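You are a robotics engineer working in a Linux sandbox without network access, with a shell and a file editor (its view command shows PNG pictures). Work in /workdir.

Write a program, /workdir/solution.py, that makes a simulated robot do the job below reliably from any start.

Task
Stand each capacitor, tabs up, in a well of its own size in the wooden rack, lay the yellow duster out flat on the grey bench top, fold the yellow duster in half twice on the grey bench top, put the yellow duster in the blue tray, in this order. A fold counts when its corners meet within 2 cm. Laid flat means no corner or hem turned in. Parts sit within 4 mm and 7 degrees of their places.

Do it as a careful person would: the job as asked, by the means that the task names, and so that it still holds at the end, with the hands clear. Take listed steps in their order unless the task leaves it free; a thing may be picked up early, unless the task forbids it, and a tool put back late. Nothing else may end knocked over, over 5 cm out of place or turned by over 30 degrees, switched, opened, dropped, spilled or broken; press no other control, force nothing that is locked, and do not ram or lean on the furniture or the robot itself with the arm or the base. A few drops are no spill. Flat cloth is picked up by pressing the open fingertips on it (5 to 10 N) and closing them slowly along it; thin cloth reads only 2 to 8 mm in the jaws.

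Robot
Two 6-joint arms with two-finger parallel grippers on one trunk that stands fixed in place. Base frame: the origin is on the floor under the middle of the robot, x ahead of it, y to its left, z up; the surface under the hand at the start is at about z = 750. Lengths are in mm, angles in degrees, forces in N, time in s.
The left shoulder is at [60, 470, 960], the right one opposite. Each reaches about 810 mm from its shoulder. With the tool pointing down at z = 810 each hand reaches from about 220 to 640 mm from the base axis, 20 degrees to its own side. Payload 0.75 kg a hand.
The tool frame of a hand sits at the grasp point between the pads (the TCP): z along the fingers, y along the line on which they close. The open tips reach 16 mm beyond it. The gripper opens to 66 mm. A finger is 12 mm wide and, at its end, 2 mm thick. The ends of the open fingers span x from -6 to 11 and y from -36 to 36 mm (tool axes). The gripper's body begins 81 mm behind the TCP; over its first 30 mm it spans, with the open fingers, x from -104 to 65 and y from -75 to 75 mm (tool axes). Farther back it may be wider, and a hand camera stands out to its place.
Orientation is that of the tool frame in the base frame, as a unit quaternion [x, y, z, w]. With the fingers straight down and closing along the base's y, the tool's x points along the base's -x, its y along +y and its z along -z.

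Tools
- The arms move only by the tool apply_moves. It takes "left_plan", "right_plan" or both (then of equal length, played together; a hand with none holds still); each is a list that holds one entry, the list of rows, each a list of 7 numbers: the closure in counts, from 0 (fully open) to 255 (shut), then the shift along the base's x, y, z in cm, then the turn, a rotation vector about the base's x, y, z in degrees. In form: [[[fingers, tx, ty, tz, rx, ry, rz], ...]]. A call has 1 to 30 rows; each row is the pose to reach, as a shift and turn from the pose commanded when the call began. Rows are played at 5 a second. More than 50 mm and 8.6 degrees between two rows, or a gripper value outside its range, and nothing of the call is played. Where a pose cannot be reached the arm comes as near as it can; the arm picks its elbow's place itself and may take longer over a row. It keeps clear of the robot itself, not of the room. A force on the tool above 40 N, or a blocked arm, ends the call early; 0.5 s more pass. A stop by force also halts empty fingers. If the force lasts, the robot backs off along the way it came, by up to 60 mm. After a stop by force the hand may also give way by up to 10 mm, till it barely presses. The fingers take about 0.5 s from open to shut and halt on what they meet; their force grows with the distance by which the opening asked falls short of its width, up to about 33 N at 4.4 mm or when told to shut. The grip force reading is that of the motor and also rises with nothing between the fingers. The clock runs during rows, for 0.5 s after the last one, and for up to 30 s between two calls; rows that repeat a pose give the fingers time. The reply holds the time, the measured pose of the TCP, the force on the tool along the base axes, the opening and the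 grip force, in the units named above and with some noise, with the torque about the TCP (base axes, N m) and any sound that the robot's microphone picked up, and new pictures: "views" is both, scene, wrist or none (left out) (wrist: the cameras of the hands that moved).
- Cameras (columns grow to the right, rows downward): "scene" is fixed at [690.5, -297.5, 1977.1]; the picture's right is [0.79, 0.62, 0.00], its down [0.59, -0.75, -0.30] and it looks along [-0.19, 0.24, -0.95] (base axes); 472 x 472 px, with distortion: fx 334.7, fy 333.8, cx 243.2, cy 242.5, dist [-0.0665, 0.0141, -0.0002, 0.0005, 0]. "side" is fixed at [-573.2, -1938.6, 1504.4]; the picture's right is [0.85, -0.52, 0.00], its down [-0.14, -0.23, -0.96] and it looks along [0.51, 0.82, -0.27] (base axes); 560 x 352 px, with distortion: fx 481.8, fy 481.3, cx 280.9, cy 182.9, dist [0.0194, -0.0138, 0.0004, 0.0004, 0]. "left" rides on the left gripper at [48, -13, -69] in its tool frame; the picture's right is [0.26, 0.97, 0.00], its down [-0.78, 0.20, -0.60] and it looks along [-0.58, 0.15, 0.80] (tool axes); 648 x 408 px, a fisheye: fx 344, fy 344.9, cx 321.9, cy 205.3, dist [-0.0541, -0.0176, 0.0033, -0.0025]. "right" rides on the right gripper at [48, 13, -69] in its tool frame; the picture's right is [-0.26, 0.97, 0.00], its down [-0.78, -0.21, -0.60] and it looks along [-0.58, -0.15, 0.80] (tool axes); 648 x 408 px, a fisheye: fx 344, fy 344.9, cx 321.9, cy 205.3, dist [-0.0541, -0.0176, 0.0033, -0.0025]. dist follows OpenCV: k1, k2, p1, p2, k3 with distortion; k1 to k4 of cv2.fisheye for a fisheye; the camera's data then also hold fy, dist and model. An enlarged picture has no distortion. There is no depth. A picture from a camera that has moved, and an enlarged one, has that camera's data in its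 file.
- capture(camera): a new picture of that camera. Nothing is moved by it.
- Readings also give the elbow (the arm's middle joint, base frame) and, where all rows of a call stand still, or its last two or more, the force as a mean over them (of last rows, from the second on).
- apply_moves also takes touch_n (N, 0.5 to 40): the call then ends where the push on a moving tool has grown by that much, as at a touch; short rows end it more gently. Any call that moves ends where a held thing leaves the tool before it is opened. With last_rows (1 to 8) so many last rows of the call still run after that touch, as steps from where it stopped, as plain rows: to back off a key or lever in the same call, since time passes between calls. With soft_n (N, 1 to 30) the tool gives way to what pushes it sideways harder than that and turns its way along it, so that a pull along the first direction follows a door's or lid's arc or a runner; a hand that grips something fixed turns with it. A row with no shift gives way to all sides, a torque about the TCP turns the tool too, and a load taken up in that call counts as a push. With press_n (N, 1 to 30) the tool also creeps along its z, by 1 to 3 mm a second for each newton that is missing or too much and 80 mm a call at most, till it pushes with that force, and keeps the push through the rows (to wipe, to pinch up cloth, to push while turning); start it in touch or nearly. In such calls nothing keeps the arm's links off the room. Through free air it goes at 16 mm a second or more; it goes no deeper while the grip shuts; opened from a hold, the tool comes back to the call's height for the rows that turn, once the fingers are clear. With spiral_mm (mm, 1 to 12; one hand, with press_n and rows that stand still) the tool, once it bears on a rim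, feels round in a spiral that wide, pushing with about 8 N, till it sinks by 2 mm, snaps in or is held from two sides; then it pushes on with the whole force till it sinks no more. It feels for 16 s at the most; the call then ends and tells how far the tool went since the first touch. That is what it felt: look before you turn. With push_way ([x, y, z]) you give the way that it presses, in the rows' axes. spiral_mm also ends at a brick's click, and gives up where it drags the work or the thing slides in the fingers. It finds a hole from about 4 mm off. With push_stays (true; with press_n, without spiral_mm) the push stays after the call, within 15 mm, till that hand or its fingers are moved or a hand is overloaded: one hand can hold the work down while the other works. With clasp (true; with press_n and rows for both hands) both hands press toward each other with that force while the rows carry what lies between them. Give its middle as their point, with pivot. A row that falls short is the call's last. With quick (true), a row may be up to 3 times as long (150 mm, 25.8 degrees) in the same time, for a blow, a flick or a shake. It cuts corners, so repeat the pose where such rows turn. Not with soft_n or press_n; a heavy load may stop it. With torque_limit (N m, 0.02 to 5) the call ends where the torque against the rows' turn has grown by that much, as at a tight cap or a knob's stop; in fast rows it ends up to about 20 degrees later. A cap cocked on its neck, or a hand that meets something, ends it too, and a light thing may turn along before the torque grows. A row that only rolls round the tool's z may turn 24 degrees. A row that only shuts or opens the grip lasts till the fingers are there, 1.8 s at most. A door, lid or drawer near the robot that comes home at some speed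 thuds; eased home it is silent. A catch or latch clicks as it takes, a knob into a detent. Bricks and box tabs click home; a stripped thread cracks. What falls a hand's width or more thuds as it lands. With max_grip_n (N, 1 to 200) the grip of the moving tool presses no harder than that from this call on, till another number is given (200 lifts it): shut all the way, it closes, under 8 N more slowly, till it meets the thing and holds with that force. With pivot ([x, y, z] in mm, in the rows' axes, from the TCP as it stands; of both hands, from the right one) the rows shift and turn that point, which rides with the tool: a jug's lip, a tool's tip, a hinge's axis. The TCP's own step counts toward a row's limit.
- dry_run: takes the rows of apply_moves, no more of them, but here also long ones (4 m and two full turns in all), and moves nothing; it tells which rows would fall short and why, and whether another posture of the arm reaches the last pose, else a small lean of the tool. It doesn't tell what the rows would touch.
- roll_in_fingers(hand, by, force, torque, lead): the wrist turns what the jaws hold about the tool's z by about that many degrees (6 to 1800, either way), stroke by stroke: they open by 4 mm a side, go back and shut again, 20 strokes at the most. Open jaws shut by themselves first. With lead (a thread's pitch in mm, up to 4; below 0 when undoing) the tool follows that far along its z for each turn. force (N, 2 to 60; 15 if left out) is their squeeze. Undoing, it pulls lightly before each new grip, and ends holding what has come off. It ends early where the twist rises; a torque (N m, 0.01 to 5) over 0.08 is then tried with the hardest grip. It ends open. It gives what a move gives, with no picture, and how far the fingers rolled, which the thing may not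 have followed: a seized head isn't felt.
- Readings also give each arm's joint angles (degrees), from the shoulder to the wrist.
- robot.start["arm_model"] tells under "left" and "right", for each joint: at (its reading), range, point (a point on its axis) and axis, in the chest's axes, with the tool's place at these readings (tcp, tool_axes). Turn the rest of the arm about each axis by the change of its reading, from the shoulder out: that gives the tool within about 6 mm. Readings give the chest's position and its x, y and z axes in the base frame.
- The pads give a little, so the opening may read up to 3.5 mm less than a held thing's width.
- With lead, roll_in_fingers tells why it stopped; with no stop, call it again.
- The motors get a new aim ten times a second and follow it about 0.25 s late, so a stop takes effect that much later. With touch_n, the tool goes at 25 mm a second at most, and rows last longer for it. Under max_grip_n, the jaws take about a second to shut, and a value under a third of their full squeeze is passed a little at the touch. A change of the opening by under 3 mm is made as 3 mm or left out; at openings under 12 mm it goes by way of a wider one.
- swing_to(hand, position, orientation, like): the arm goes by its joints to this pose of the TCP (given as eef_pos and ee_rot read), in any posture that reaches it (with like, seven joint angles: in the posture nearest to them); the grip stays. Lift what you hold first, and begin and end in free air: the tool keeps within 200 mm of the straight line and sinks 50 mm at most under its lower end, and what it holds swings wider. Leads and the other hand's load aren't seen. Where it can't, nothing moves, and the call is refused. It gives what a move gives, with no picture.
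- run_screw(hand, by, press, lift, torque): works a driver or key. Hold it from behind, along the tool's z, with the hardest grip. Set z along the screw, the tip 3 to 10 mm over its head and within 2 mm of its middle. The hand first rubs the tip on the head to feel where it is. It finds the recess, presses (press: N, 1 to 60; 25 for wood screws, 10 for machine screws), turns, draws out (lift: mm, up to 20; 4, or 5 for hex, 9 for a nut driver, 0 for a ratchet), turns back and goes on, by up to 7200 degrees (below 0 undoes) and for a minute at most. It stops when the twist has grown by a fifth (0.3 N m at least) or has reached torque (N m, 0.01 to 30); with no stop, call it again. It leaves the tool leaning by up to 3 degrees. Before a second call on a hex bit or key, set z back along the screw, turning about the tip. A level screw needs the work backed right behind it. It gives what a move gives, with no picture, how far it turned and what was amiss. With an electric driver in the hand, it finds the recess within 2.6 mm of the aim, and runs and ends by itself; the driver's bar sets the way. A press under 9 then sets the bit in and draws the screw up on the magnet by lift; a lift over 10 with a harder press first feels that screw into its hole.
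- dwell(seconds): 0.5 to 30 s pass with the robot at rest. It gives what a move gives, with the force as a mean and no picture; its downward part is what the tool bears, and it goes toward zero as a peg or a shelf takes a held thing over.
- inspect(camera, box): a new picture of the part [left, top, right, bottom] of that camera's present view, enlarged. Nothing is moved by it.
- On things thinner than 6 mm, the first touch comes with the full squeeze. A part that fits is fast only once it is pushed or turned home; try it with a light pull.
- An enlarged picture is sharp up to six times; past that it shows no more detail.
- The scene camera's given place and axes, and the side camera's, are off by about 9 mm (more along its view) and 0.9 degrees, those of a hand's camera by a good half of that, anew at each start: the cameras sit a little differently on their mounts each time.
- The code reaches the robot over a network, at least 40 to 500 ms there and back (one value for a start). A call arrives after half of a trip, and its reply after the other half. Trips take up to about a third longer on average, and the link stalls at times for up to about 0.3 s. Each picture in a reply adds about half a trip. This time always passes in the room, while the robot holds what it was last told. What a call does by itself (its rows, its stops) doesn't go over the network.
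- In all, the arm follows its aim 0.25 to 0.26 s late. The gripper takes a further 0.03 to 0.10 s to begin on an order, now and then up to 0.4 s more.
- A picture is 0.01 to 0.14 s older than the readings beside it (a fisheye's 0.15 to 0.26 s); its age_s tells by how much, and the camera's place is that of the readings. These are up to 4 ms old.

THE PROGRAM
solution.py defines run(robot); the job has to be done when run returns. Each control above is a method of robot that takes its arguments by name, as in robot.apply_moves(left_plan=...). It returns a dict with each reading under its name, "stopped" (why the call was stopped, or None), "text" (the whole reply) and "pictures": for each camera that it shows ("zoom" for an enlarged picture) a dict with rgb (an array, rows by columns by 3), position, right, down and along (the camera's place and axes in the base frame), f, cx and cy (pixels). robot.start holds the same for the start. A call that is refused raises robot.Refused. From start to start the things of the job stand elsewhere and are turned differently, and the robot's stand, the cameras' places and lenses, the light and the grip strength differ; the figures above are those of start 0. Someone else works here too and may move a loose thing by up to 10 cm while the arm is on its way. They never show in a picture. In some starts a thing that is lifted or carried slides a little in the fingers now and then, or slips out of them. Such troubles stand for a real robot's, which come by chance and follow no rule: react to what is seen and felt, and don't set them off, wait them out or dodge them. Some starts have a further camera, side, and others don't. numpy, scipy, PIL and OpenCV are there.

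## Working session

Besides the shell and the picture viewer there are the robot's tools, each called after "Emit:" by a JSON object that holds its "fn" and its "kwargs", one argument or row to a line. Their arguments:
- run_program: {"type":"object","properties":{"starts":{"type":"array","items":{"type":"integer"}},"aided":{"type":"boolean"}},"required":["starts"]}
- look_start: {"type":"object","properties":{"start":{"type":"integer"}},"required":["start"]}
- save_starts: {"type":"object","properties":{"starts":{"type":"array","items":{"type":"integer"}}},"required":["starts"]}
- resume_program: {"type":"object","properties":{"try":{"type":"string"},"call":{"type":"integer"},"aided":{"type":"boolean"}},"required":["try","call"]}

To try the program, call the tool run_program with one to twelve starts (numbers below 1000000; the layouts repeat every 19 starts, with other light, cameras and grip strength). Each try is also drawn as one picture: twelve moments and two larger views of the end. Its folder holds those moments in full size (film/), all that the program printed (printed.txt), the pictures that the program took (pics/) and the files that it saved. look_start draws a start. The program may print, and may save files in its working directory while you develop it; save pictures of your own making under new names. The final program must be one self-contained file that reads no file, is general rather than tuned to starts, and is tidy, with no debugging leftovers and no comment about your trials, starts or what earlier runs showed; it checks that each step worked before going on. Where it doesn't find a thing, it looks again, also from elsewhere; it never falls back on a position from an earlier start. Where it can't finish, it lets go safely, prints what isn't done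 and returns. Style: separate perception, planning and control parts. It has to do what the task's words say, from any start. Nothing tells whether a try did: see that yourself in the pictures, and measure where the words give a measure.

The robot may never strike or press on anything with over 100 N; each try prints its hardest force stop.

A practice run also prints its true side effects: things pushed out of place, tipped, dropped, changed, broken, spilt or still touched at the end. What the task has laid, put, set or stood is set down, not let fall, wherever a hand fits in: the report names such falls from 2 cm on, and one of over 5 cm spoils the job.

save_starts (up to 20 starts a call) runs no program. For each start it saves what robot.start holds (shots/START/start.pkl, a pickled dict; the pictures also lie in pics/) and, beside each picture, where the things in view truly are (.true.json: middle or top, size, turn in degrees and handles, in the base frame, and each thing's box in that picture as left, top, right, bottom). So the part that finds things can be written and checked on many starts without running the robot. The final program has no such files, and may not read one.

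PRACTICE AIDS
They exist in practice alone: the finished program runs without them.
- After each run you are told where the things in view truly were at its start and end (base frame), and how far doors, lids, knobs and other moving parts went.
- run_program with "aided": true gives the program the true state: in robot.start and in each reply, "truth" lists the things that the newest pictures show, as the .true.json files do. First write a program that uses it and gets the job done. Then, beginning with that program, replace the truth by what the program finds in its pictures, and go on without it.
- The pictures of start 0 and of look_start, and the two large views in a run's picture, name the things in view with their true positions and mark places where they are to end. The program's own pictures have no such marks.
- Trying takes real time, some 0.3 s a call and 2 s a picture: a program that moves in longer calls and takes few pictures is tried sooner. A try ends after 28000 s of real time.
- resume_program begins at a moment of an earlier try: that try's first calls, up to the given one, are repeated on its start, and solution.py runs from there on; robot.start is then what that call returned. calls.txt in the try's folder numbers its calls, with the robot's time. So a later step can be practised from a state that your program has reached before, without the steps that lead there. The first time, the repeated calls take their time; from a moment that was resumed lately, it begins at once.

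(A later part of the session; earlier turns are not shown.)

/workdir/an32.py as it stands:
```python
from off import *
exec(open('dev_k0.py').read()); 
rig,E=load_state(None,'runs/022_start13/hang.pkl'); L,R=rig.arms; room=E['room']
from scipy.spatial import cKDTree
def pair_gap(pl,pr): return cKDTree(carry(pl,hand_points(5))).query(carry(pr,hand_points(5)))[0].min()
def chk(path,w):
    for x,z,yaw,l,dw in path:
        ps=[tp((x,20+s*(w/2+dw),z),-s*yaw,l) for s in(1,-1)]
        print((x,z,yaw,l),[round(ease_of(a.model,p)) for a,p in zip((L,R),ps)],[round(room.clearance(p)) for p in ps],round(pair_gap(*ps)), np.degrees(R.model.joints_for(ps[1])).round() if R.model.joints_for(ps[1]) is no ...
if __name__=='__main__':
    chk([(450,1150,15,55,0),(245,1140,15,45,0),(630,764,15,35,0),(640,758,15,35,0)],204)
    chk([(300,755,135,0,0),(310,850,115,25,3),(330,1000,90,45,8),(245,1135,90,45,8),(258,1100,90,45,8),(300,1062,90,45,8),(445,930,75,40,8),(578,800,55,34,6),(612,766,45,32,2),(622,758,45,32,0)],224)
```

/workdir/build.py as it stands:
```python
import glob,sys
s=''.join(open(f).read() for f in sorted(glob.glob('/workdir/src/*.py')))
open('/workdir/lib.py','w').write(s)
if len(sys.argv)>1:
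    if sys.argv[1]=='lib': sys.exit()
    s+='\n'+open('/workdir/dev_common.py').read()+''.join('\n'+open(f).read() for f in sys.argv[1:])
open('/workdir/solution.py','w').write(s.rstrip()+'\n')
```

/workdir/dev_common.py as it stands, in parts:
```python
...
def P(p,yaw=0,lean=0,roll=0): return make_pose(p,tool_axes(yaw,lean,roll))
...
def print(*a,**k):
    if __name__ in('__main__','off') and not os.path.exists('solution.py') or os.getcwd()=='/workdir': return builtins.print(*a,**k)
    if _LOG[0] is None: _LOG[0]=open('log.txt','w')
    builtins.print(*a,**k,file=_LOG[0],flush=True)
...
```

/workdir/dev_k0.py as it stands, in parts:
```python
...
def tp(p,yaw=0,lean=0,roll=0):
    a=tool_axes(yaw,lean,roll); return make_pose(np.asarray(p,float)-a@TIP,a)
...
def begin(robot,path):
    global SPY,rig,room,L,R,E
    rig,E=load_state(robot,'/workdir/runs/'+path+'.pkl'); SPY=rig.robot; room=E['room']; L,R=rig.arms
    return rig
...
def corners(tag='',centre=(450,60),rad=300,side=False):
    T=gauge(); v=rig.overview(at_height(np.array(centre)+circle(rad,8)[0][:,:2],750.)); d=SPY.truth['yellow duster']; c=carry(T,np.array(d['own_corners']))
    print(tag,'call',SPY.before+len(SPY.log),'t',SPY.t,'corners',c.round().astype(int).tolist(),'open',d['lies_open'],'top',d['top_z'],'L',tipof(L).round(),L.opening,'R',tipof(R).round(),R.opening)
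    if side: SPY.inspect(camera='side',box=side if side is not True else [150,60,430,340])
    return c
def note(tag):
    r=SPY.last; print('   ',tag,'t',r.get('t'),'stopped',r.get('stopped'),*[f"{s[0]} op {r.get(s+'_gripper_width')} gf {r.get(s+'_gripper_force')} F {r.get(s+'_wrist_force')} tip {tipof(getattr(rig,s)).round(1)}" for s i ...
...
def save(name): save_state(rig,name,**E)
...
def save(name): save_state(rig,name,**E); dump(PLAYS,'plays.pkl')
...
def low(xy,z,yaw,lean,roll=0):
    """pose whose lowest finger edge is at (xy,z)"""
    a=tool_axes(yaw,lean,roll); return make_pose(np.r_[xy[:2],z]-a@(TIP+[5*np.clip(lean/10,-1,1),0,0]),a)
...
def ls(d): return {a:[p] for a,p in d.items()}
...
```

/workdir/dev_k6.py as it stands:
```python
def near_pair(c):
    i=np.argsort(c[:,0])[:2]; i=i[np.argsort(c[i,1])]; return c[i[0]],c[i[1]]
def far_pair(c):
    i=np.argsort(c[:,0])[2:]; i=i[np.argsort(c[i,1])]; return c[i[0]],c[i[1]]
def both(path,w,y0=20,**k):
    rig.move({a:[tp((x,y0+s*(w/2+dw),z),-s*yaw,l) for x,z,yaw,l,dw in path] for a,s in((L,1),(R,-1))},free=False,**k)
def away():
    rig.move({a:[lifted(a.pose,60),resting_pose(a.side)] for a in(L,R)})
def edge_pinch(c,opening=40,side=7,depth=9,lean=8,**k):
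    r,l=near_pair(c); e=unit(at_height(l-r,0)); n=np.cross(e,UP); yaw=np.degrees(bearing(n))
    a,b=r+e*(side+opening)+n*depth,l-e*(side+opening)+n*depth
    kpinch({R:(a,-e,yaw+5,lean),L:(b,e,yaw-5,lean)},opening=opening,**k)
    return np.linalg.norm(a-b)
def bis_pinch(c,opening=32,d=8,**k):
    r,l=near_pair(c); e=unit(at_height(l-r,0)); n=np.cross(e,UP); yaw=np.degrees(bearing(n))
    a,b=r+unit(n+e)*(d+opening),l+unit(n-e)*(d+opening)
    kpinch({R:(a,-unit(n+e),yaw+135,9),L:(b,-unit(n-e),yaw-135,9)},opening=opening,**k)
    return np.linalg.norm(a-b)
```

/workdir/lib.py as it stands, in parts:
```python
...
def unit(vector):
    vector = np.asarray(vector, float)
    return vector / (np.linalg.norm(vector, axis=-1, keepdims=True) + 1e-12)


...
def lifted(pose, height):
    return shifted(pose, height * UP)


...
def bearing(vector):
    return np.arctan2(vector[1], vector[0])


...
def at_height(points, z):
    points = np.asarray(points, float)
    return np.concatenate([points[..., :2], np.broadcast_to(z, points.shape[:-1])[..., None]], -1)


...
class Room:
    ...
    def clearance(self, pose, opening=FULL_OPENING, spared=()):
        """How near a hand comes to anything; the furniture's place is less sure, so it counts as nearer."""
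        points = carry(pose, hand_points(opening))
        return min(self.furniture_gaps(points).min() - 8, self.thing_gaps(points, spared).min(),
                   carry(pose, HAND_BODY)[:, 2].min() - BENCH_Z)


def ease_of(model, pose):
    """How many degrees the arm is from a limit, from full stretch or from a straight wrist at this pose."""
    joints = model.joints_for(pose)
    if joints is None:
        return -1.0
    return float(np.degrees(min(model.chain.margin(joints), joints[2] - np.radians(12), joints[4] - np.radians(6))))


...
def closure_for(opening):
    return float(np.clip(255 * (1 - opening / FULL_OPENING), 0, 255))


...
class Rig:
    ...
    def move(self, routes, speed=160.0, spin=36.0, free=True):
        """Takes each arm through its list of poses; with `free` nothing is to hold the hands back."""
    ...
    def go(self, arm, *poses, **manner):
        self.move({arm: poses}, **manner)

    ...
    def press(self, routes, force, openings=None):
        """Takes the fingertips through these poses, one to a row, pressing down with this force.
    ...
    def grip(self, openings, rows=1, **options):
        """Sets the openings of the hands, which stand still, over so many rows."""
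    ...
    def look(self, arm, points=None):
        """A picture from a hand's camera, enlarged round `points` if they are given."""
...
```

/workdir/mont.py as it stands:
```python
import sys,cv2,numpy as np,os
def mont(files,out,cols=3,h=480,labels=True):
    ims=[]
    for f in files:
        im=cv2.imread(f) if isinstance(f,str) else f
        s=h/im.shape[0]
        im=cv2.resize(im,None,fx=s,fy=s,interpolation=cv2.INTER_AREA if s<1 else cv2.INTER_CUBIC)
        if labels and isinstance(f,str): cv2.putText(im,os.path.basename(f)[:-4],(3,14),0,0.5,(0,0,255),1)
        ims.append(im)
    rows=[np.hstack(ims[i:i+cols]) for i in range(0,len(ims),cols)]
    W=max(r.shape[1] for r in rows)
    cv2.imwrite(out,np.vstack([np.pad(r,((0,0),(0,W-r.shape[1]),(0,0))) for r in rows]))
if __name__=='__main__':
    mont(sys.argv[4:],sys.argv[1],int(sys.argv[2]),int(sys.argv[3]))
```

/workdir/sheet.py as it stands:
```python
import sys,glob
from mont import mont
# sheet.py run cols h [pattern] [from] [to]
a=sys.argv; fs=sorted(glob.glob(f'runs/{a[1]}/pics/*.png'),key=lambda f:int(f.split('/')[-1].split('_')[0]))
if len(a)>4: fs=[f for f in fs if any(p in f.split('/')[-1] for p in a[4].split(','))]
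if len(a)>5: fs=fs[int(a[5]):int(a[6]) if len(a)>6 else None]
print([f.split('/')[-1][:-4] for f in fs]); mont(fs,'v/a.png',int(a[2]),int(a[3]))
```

```bash
cd /workdir; cat runs/025_start13/log.txt | cut -c1-170; python3 sheet.py 025_start13 6 210 left,right
```

```text
== op 40 F 9 step 5 slide 1 depth 9 side 7 lean 8 j
     call 368 t 594.3 corners [[656, -109, 751], [645, 153, 751], [268, 170, 751], [268, -124, 759]] open 0.96 top 769.0 L [  259.   501.  1024.] 41.6 R [ 278. -441. 1000
    pressed t 602.3 stopped None l op 38.9 gf 0.8 F [5.6, -6.7, 14.6] tip [ 279.6  142.6  752.7] r op 39.4 gf 0.1 F [5.6, 9.7, 15.5] tip [278.6 -96.  751.3]
    closed t 604.8 stopped None l op 1.9 gf 33.1 F [-5.4, 14.9, 20.5] tip [ 279.3  129.4  752.6] r op 0.0 gf 26.0 F [-5.1, -13.6, 17.4] tip [278.3 -83.6 751.4]
stopped in row 4 (right hand): the held thing left the tool; the commanded pose is now the measured one
   RESULT 1.9 0.0 33.4 26.3
== op 40 F 9 step 3.2 slide 0 depth 9 side 7 lean 8 j
     call 381 t 613.8 corners [[657, -109, 751], [639, 173, 751], [258, 162, 751], [268, -133, 758]] open 0.99 top 762.0 L [ 281.  143.  778.] 39.7 R [281. -93. 779.] 39.
    pressed t 618.6 stopped None l op 39.7 gf 0.5 F [4.8, -4.8, 18.4] tip [ 270.2  135.5  752.6] r op 39.7 gf 0.2 F [4.7, 5.8, 14.6] tip [ 278.7 -107.7  751.5]
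    closed t 626.9 stopped None l op 10.0 gf 30.1 F [1.0, -3.0, 14.6] tip [ 268.1  133.7  752.5] r op 2.4 gf 4.5 F [0.1, 4.1, 13.6] tip [ 276.3 -105.9  751.4]
stopped in row 4 (right hand): the held thing left the tool; the commanded pose is now the measured one
   RESULT 2.7 1.1 6.2 0.1
== op 40 F 7 step 7 slide 0 depth 9 side 7 lean 8 n
     call 394 t 635.8 corners [[640, -124, 751], [632, 161, 751], [249, 155, 753], [248, -124, 756]] open 0.98 top 762.0 L [ 272.  135.  776.] 40.0 R [ 279. -105.  776.] 
    pressed t 640.9 stopped None l op 40.2 gf 0.4 F [-2.7, 3.5, 10.7] tip [ 265.   123.8  753.3] r op 40.2 gf 0.5 F [-3.5, -6.1, 9.4] tip [261.6 -92.8 751.9]
    closed t 648.1 stopped None l op 0.0 gf 2.2 F [-1.8, 4.7, 11.4] tip [ 265.5  122.6  752.8] r op 2.4 gf 15.0 F [-2.3, -4.6, 11.8] tip [263.5 -89.8 751.3]
   RESULT 0.0 2.2 0.0 14.7
== op 40 F 4 step 3.2 slide 1 depth 16 side 7 lean 8 j
     call 408 t 662.8 corners [[631, -129, 751], [618, 156, 751], [233, 134, 748], [242, -133, 754]] open 0.97 top 762.0 L [ 261.  128.  777.] 39.7 R [260. -98. 777.] 40.
    pressed t 667.5 stopped None l op 39.7 gf 0.7 F [3.6, -7.8, 10.0] tip [ 252.8  106.5  752.1] r op 40.2 gf 0.0 F [-2.1, -2.6, 12.4] tip [ 259.6 -106.7  751.4]
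    closed t 669.5 stopped None l op 26.7 gf 0.0 F [-3.8, 6.6, 8.0] tip [ 251.2  107.1  751.9] r op 27.5 gf 0.0 F [-5.5, -12.5, 13.8] tip [ 259.9 -103.2  751.5]
   RESULT 2.4 2.4 33.3 7.5
== op 40 F 13 step 5 slide 1 depth 16 side 7 lean 8 j
     call 419 t 676.7 corners [[627, -130, 751], [612, 155, 751], [230, 142, 741], [235, -145, 751]] open 0.99 top 762.0 L [ 253.  122.  782.] 40.2 R [ 262. -117.  777.] 
    pressed t 682.9 stopped None l op 40.2 gf 0.0 F [1.4, -4.2, 4.2] tip [ 248.6  114.7  754.3] r op 40.2 gf 0.0 F [3.3, 4.4, 14.8] tip [ 251.9 -119.   750.8]
    closed t 684.9 stopped None l op 20.5 gf 0.2 F [-5.0, 11.6, 6.4] tip [ 246.8  111.6  751.4] r op 18.1 gf 1.5 F [-4.9, -12.8, 17.4] tip [ 249.8 -118.5  750.4]
   RESULT 0.0 2.2 26.0 3.6
== op 56 F 9 step 5 slide 1 depth 12 side 7 lean 8 j
     call 432 t 692.2 corners [[610, -135, 751], [601, 149, 751], [238, 136, 718], [237, -151, 731]] open 0.92 top 762.0 L [ 256.  118.  790.] 40.2 R [ 256. -126.  782.] 
    pressed t 698.2 stopped None l op 56.2 gf 0.0 F [0.9, -3.0, 6.2] tip [ 251.5  101.   752.3] r op 56.2 gf 0.1 F [3.3, 6.7, 13.5] tip [ 250.5 -117.9  750.8]
    closed t 700.7 stopped None l op 18.9 gf 1.6 F [-5.2, 12.3, 9.3] tip [ 250.7   94.2  751.7] r op 18.9 gf 0.7 F [-3.5, -8.8, 15.2] tip [ 248.8 -105.9  750.2]
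   RESULT 2.4 1.9 16.5 33.0
== op 40 F 9 step 5 slide 1 depth 12 side 14 lean 8 j
     call 445 t 708.0 corners [[606, -133, 751], [591, 152, 751], [244, 129, 705], [236, -155, 724]] open 0.91 top 762.0 L [ 257.  113.  786.] 55.6 R [ 253. -124.  781.] 
    pressed t 714.6 stopped None l op 39.7 gf 0.0 F [2.8, -5.7, 15.6] tip [ 256.6   95.1  752.5] r op 39.7 gf 0.0 F [3.4, 3.3, 10.3] tip [ 250.3 -122.9  750.6]
    closed t 716.1 stopped None l op 18.6 gf 2.6 F [-4.3, 14.3, 16.9] tip [ 256.2   94.8  752.1] r op 18.9 gf 4.3 F [-5.2, -13.0, 18.0] tip [ 249.  -119.8  750.1]
stopped in row 4 (right hand): the held thing left the tool; the commanded pose is now the measured one
   RESULT 0.3 0.5 0.0 0.0
== op 40 F 9 step 5 slide 1 depth 9 side 7 lean 25 j
     call 458 t 721.8 corners [[603, -129, 751], [576, 157, 751], [242, 126, 699], [238, -151, 721]] open 0.88 top 762.0 L [ 259.   92.  777.] 0.3 R [ 253. -120.  777.] 0
    pressed t 727.5 stopped None l op 40.2 gf 0.0 F [0.6, -2.5, 3.1] tip [ 255.8   95.8  779.9] r op 39.7 gf 0.1 F [-0.8, -4.2, 4.3] tip [ 251.  -122.2  777.2]
    closed t 730.0 stopped None l op 0.0 gf 23.2 F [-3.0, 12.4, 3.0] tip [ 254.7   78.4  776.7] r op 0.0 gf 25.6 F [-1.6, -12.2, 3.0] tip [ 249.9 -104.4  776.5]
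   RESULT 0.0 0.0 23.2 25.9
['429_right', '430_left', '443_right', '444_left', '456_right', '457_left', '471_right', '472_left', '484_right', '485_left', '498_right', '499_left', '511_right', '512_left', '524_right', '525_left']
```

View /workdir/v/a.png

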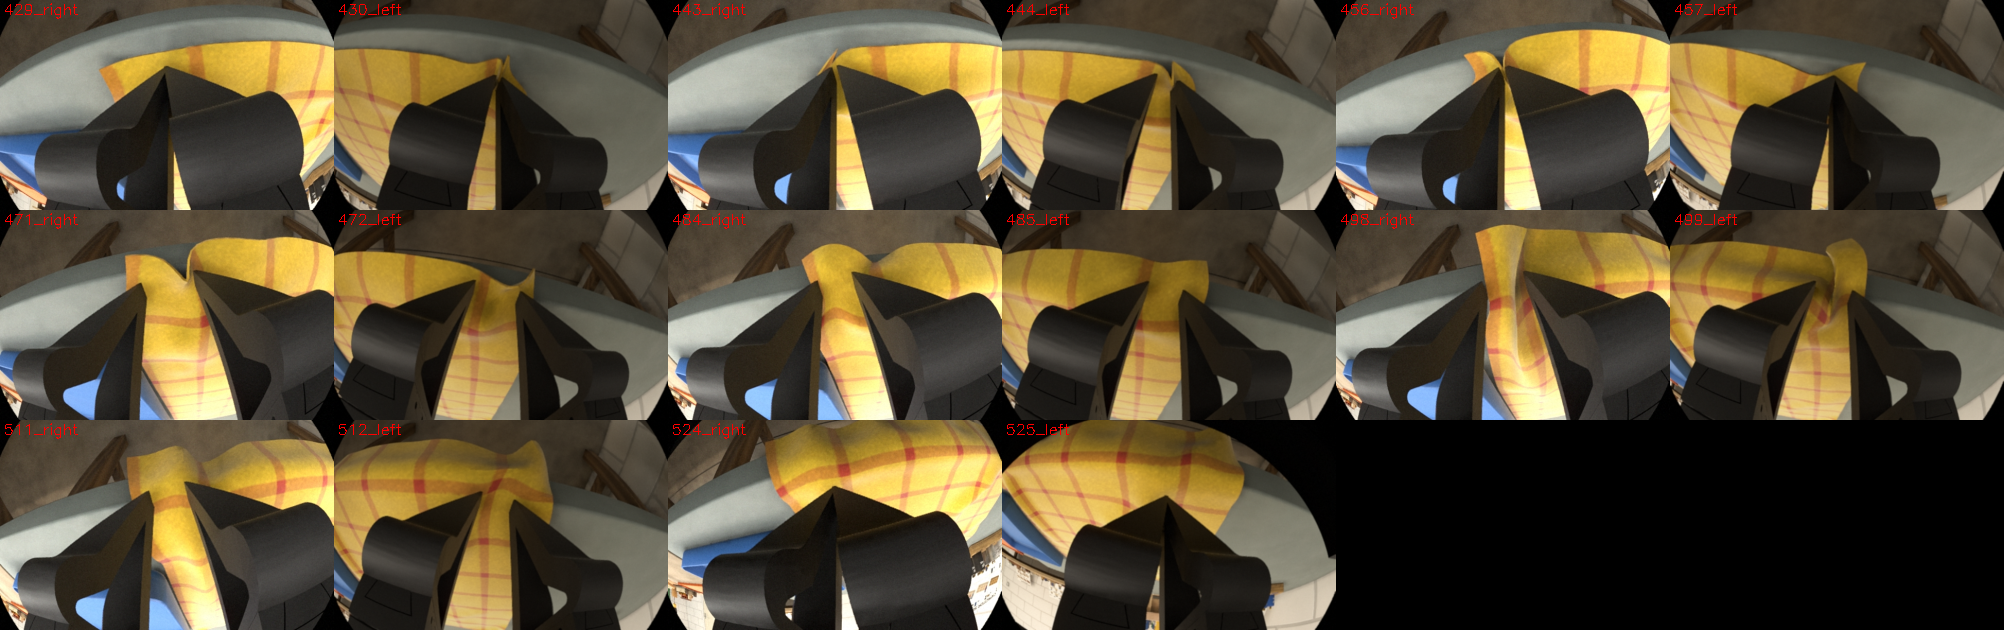

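```bash
cd /workdir
cat >> dev_k6.py <<'E'
def spinch(spec,opening=46,force=6,rows=3,look=False,lift=20):
    """spec arm->(xy,yaw,lean)"""
    for a in spec: a.closure=closure_for(opening)
    at=lambda h:{a:low(s[0],751.5+h,*s[1:]) for a,s in spec.items()}
    rig.move(ls(at(45))); rig.move(ls(at(3)),speed=80)
    rig.press({a:[p]*3 for a,p in at(0).items()},force); note('pressed')
    if look: [rig.look(a) for a in spec]
    rig.grip({a:0 for a in spec},rows=rows); note('closed')
    if look: [rig.look(a) for a in spec]
    rig.move(ls(at(lift)),speed=60,free=False); note('lifted')
E
cat > dev_k7.py <<'E'
def run(robot):
    begin(robot,'023_start13/flat')
    c=corners('start'); c[1]=(650,176,751)
    r,l=(c[0]+c[3])/2,(c[1]+c[2])/2; e=unit(at_height(l-r,0)); yaw=np.degrees(bearing(e))
    spinch({R:(r+13*e,yaw,12),L:(l-13*e,yaw-180,12)},look=True); w=np.linalg.norm(l-r)-26; print('w',w)
    if min(L.opening,R.opening)<1: return
    both([(470,945,90,25,3),(490,945,90,25,3)],w,30,speed=110); note('up')
    c=corners('up',side=True); [rig.look(a) for a in(L,R)]; save('up')
    both([(470,918,90,25,3),(430,885,90,25,3),(335,800,90,20,3),(303,768,90,15,3),(295,762,90,15,2)],w,30,speed=110); note('down')
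    c=corners('down'); [rig.look(a) for a in(L,R)]; save('down')
    rig.grip({L:30,R:30},rows=1); [rig.look(a) for a in(L,R)]; away()
    c=corners('folded',side=True); save('folded')
E
python3 build.py dev_k0.py dev_k6.py dev_k7.py; python3 - <<'E'
from an32 import *
chk([(460,755,90,12,0),(470,945,90,25,3),(490,945,90,25,3),(470,918,90,25,3),(430,885,90,25,3),(335,800,90,20,3),(303,768,90,15,3),(295,762,90,15,2)],266)
E
```

```text
(460, 755, 90, 12) [28, 25] [61, 8] 77 [ 38.  45.  77.  15.  50. -61.]
(470, 945, 90, 25) [46, 42] [175, 163] 143 [ 32.  28.  73.  25.  67. -65.]
(490, 945, 90, 25) [42, 39] [164, 163] 143 [ 31.  31.  67.  25.  69. -66.]
(470, 918, 90, 25) [44, 41] [154, 136] 143 [ 32.  29.  76.  26.  63. -67.]
(430, 885, 90, 25) [48, 45] [156, 104] 143 [ 35.  25.  89.  28.  53. -69.]
(335, 800, 90, 20) [28, 28] [80, 25] 119 [ 45.  24. 110.  27.  34. -65.]
(303, 768, 90, 15) [24, 25] [42, 9] 96 [ 51.  26. 112.  21.  31. -55.]
(295, 762, 90, 15) [22, 23] [33, 6] 94 [ 52.  27. 113.  21.  29. -55.]
```

Emit:
{"fn": "resume_program", "kwargs": {
  "try": "runs/023_start13",
  "call": 367,
  "aided": true
}}

```text
start 13: the program ran to its end; ended at 629 s after 25 calls; force stops 0; side effects: none; picture: runs/026_start13/film.png
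truly, at the start (base frame, mm): wooden capacitor rack middle [621.0, 366.0, 764.0], turned -72.0 degrees; blue capacitor middle [427.0, 353.0, 782.0], turned -123.0 degrees; blue capacitor middle [353.0, 551.0, 782.0], turned -109.0 degrees; white capacitor middle [352.0, 221.0, 785.0], turned -55.0 degrees; white capacitor middle [349.0, 462.0, 785.0], turned -62.0 degrees; silver capacitor middle [417.0, 456.0, 789.0], turned -81.0 degrees; silver capacitor middle [478.0, 445.0, 789.0], turned -80.0 degrees; black capacitor middle [476.0, 505.0, 793.0], turned -93.0 degrees; black capacitor middle [310.0, 282.0, 793.0], turned -96.0 degrees; yellow duster middle [431.0, 66.0, 768.0], its own corners [[517.0, 90.0, 751.0], [569.0, 37.0, 763.0], [298.0, 75.0, 752.0], [399.0, 164.0, 751.0]], 26% lying open; grey bench top top [600.0, 115.0, 750.0], turned 90.0 degrees; duster tray top [450.0, -250.0, 754.0], turned -90.0 degrees; blue tray middle [450.0, -250.0, 765.0], turned -90.0 degrees
truly, at the end (base frame, mm): wooden capacitor rack middle [622.0, 366.0, 764.0], turned -72.0 degrees; blue capacitor middle [630.0, 461.0, 790.0], turned -113.0 degrees; blue capacitor middle [575.0, 443.0, 790.0], turned -139.0 degrees; white capacitor middle [592.0, 392.0, 793.0], turned -25.0 degrees; white capacitor middle [647.0, 409.0, 793.0], turned -52.0 degrees; silver capacitor middle [608.0, 337.0, 797.0], turned -89.0 degrees; silver capacitor middle [664.0, 354.0, 797.0], turned -111.0 degrees; black capacitor middle [682.0, 296.0, 801.0], turned -73.0 degrees; black capacitor middle [627.0, 278.0, 801.0], turned -117.0 degrees; yellow duster middle [371.0, 33.0, 753.0], its own corners [[475.0, -109.0, 752.0], [462.0, 177.0, 751.0], [439.0, 192.0, 753.0], [470.0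, -105.0, 751.0]], 51% lying open; grey bench top top [600.0, 115.0, 750.0], turned 90.0 degrees; duster tray top [450.0, -250.0, 754.0], turned -90.0 degrees; blue tray middle [450.0, -250.0, 765.0], turned -90.0 degrees; wire brush middle [380.0, -750.0, 770.0], turned 160.0 degrees; steel motor plate middle [120.0, -750.0, 753.0], turned 90.0 degrees
```

```bash
cd /workdir; cat runs/026_start13/log.txt | cut -c1-200; python3 sheet.py 026_start13 5 270 zoom,left,right 2
```

```text
start call 368 t 594.3 corners [[656, -109, 751], [645, 153, 751], [268, 170, 751], [268, -124, 759]] open 0.96 top 769.0 L [  259.   501.  1024.] 41.6 R [ 278. -441. 1000.] 42.4
    pressed t 602.4 stopped None l op 45.6 gf 0.0 F [6.4, -5.5, 12.1] tip [ 457.5  156.5  753.5] r op 46.4 gf 0.0 F [4.1, 3.6, 11.6] tip [460.8 -99.9 752.2]
    closed t 609.8 stopped None l op 7.0 gf 5.4 F [5.2, -4.7, 13.8] tip [ 457.4  156.7  753.4] r op 6.2 gf 4.1 F [-0.6, -0.6, 10.9] tip [ 461.7 -100.9  752.2]
    lifted t 612.1 stopped None l op 2.4 gf 33.1 F [-4.0, 2.5, -2.0] tip [ 459.3  153.5  775.3] r op 2.4 gf 33.1 F [0.5, 0.5, -2.8] tip [462.3 -96.6 772.6]
w 263.542026752964
    up t 615.2 stopped None l op 2.4 gf 32.8 F [-9.1, 1.3, -4.1] tip [ 487.4  160.9  947.9] r op 2.4 gf 32.8 F [5.6, 6.0, 0.4] tip [ 486.6 -100.1  944.1]
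up call 379 t 615.2 corners [[494, -116, 766], [495, 168, 783], [500, 177, 782], [480, -111, 763]] open 0.07 top 961.0 L [ 487.  161.  948.] 2.4 R [ 487. -100.  944.] 2.4
STATE up call 382 t 615.2 real 48
    down t 620.5 stopped None l op 2.4 gf 33.5 F [2.7, -2.0, 1.0] tip [ 299.7  160.7  764.6] r op 2.4 gf 33.3 F [7.3, 8.9, -1.4] tip [ 296.9 -101.3  762.3]
down call 384 t 620.5 corners [[478, -113, 752], [464, 173, 751], [441, 188, 751], [472, -109, 751]] open 0.48 top 778.0 L [ 300.  161.  765.] 2.4 R [ 297. -101.  762.] 2.4
STATE down call 386 t 620.5 real 62
folded call 391 t 628.0 corners [[477, -113, 752], [464, 173, 751], [441, 188, 753], [472, -109, 751]] open 0.51 top 766.0 L [  258.   501.  1025.] 30.5 R [ 278. -440. 1003.] 30.2
STATE folded call 392 t 628.0 real 79
['428_right', '429_left', '431_right', '432_left', '435_zoom', '436_zoom', '437_left', '438_right', '440_zoom', '441_left', '442_right', '444_left', '445_right', '448_zoom', '449_zoom']
```

View /workdir/v/a.png

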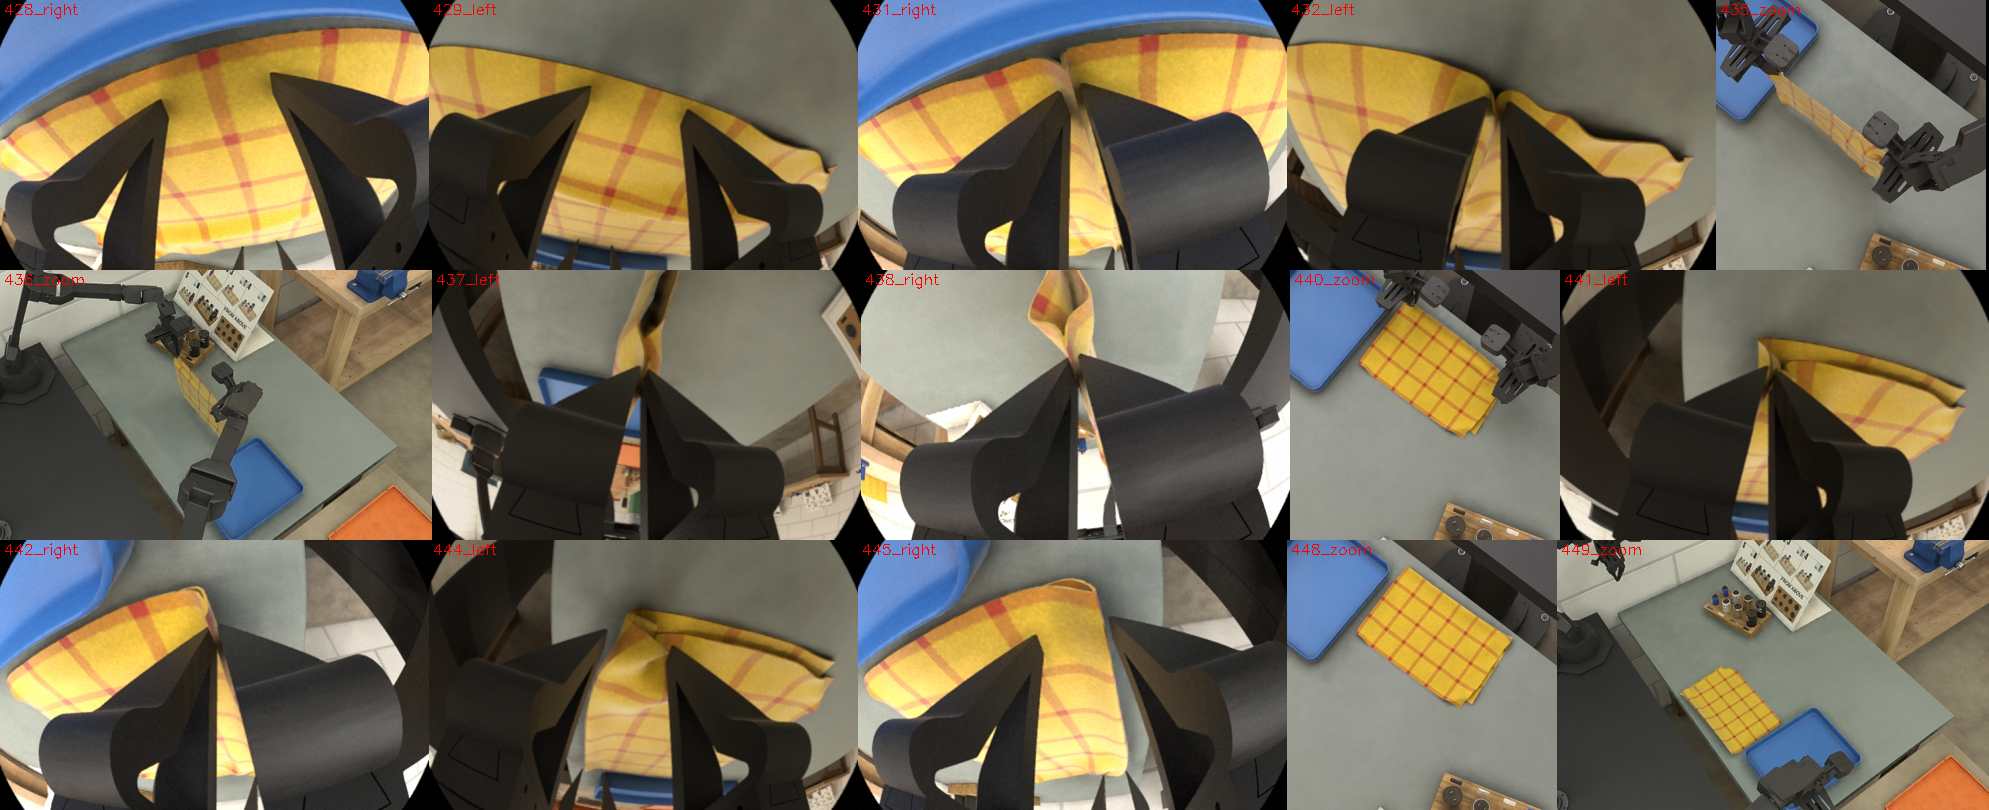

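```bash
cd /workdir
cat > dev_k7.py <<'E'
def two(path,ya,**k):
    rig.move({R:[tp((x0,y,z),yaw0,l0) for x0,x1,y,z,yaw0,l0,yaw1,l1 in path],L:[tp((x1,y,z),yaw1,l1) for x0,x1,y,z,yaw0,l0,yaw1,l1 in path]},free=False,**k)
def run(robot):
    begin(robot,'026_start13/folded')
    c=corners('start',centre=(380,30),rad=190)
    y=35
    spinch({R:((297,y),0,22),L:((450,y),0,2)},look=True)
    if min(L.opening,R.opening)<1: return
    two([(295,452,y,905,10,22,-10,5),(295,452,-30,905,15,25,-20,15)],0,speed=110); note('up')
    c=corners('up',side=True); [rig.look(a) for a in(L,R)]; save('up')
    two([(295,452,-15,878,15,25,-20,15),(295,452,20,845,15,25,-15,10),(295,452,75,795,20,25,-10,5),(295,452,102,770,25,25,-5,0),(295,452,110,765,25,25,-5,0)],0,speed=100); note('down')
    c=corners('down',centre=(380,30),rad=190); [rig.look(a) for a in(L,R)]; save('down')
    rig.grip({L:30,R:30},rows=1); [rig.look(a) for a in(L,R)]; away()
    c=corners('folded',side=True,centre=(380,30),rad=190); save('folded2')
    spinch({R:((372,104),20,15)},opening=56,look=True)
    rig.go(R,tp((380,90,850),30,10),tp((400,20,915),20,5),tp((450,-170,920),0,0),speed=100,free=False)
    c=corners('carried',side=True); rig.look(R)
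    rig.go(R,tp((450,-310,920),0,0),tp((450,-300,885),0,0),tp((450,-265,850),0,0),tp((450,-205,795),0,0),tp((450,-185,775),0,0),speed=100,free=False)
    rig.look(R); rig.grip({R:40}); rig.look(R); rig.go(R,lifted(R.pose,80),P((280,-440,1020)))
    c=corners('tray',side=True,centre=(450,-250),rad=190); save('tray')
E
python3 build.py dev_k0.py dev_k6.py dev_k7.py; python3 - <<'E'
from an32 import *
for x0,x1,y,z,yaw0,l0,yaw1,l1 in [(297,450,35,755,0,22,0,2),(295,452,35,905,10,22,-10,5),(295,452,-30,905,15,25,-20,15),(295,452,-15,878,15,25,-20,15),(295,452,20,845,15,25,-15,10),(295,452,75,795,20,25,-10,5),(295,452,102,770,25,25,-5,0),(295,452,110,765,25,25,-5,0)]:
    ps=[tp((x1,y,z),yaw1,l1),tp((x0,y,z),yaw0,l0)]
    print([round(ease_of(a.model,p)) for a,p in zip((L,R),ps)],[round(room.clearance(p)) for p in ps],round(pair_gap(*ps)))
for p in (tp((372,104,755),20,15),tp((380,90,850),30,10),tp((400,20,915),20,5),tp((450,-170,920),0,0),tp((450,-185,775))): print(round(ease_of(R.model,p)),round(room.clearance(p)))
E
```

```text
[8, 20] [74, 7] 27
[17, 35] [187, 109] 26
[-1, 49] [146, 104] 6
[15, 44] [134, 77] 6
[18, 36] [141, 46] 19
[22, 22] [110, 12] 32
[20, 15] [91, 2] 33
[21, 13] [86, 2] 33
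-1 56
-1 133
-1 183
41 140
31 -5
```

```bash
cd /workdir && ls && wc -l src/*.py
```

```text
an1.py
an10.py
an11.py
an12.py
an13.py
an14.py
an15.py
an16.py
an17.py
an18.py
an19.py
an2.py
an20.py
an21.py
an22.py
an23.py
an24.py
an25.py
an26.py
an27.py
an28.py
an29.py
an3.py
an30.py
an31.py
an32.py
an4.py
an5.py
an6.py
an7.py
an8.py
an9.py
build.py
cal.pkl
cal_0.pkl
cal_12.pkl
dev_c1.py
dev_caps.py
dev_common.py
dev_ctl.py
dev_d1.py
dev_k0.py
dev_k1.py
dev_k2.py
dev_k3.py
dev_k4.py
dev_k5.py
dev_k6.py
dev_k7.py
dev_p1.py
dev_survey.py
geo.py
lib.py
mont.py
off.py
pics
runs
sheet.py
shots
solution.py
src
start0
v
   56 src/a_head.py
  284 src/b_geometry.py
  303 src/c_perception.py
  171 src/d_capacitors.py
  112 src/e_duster.py
   92 src/f_calibration.py
  255 src/g_planning.py
  262 src/h_control.py
  104 src/j_survey.py
  185 src/k_racking.py
 1824 total
```

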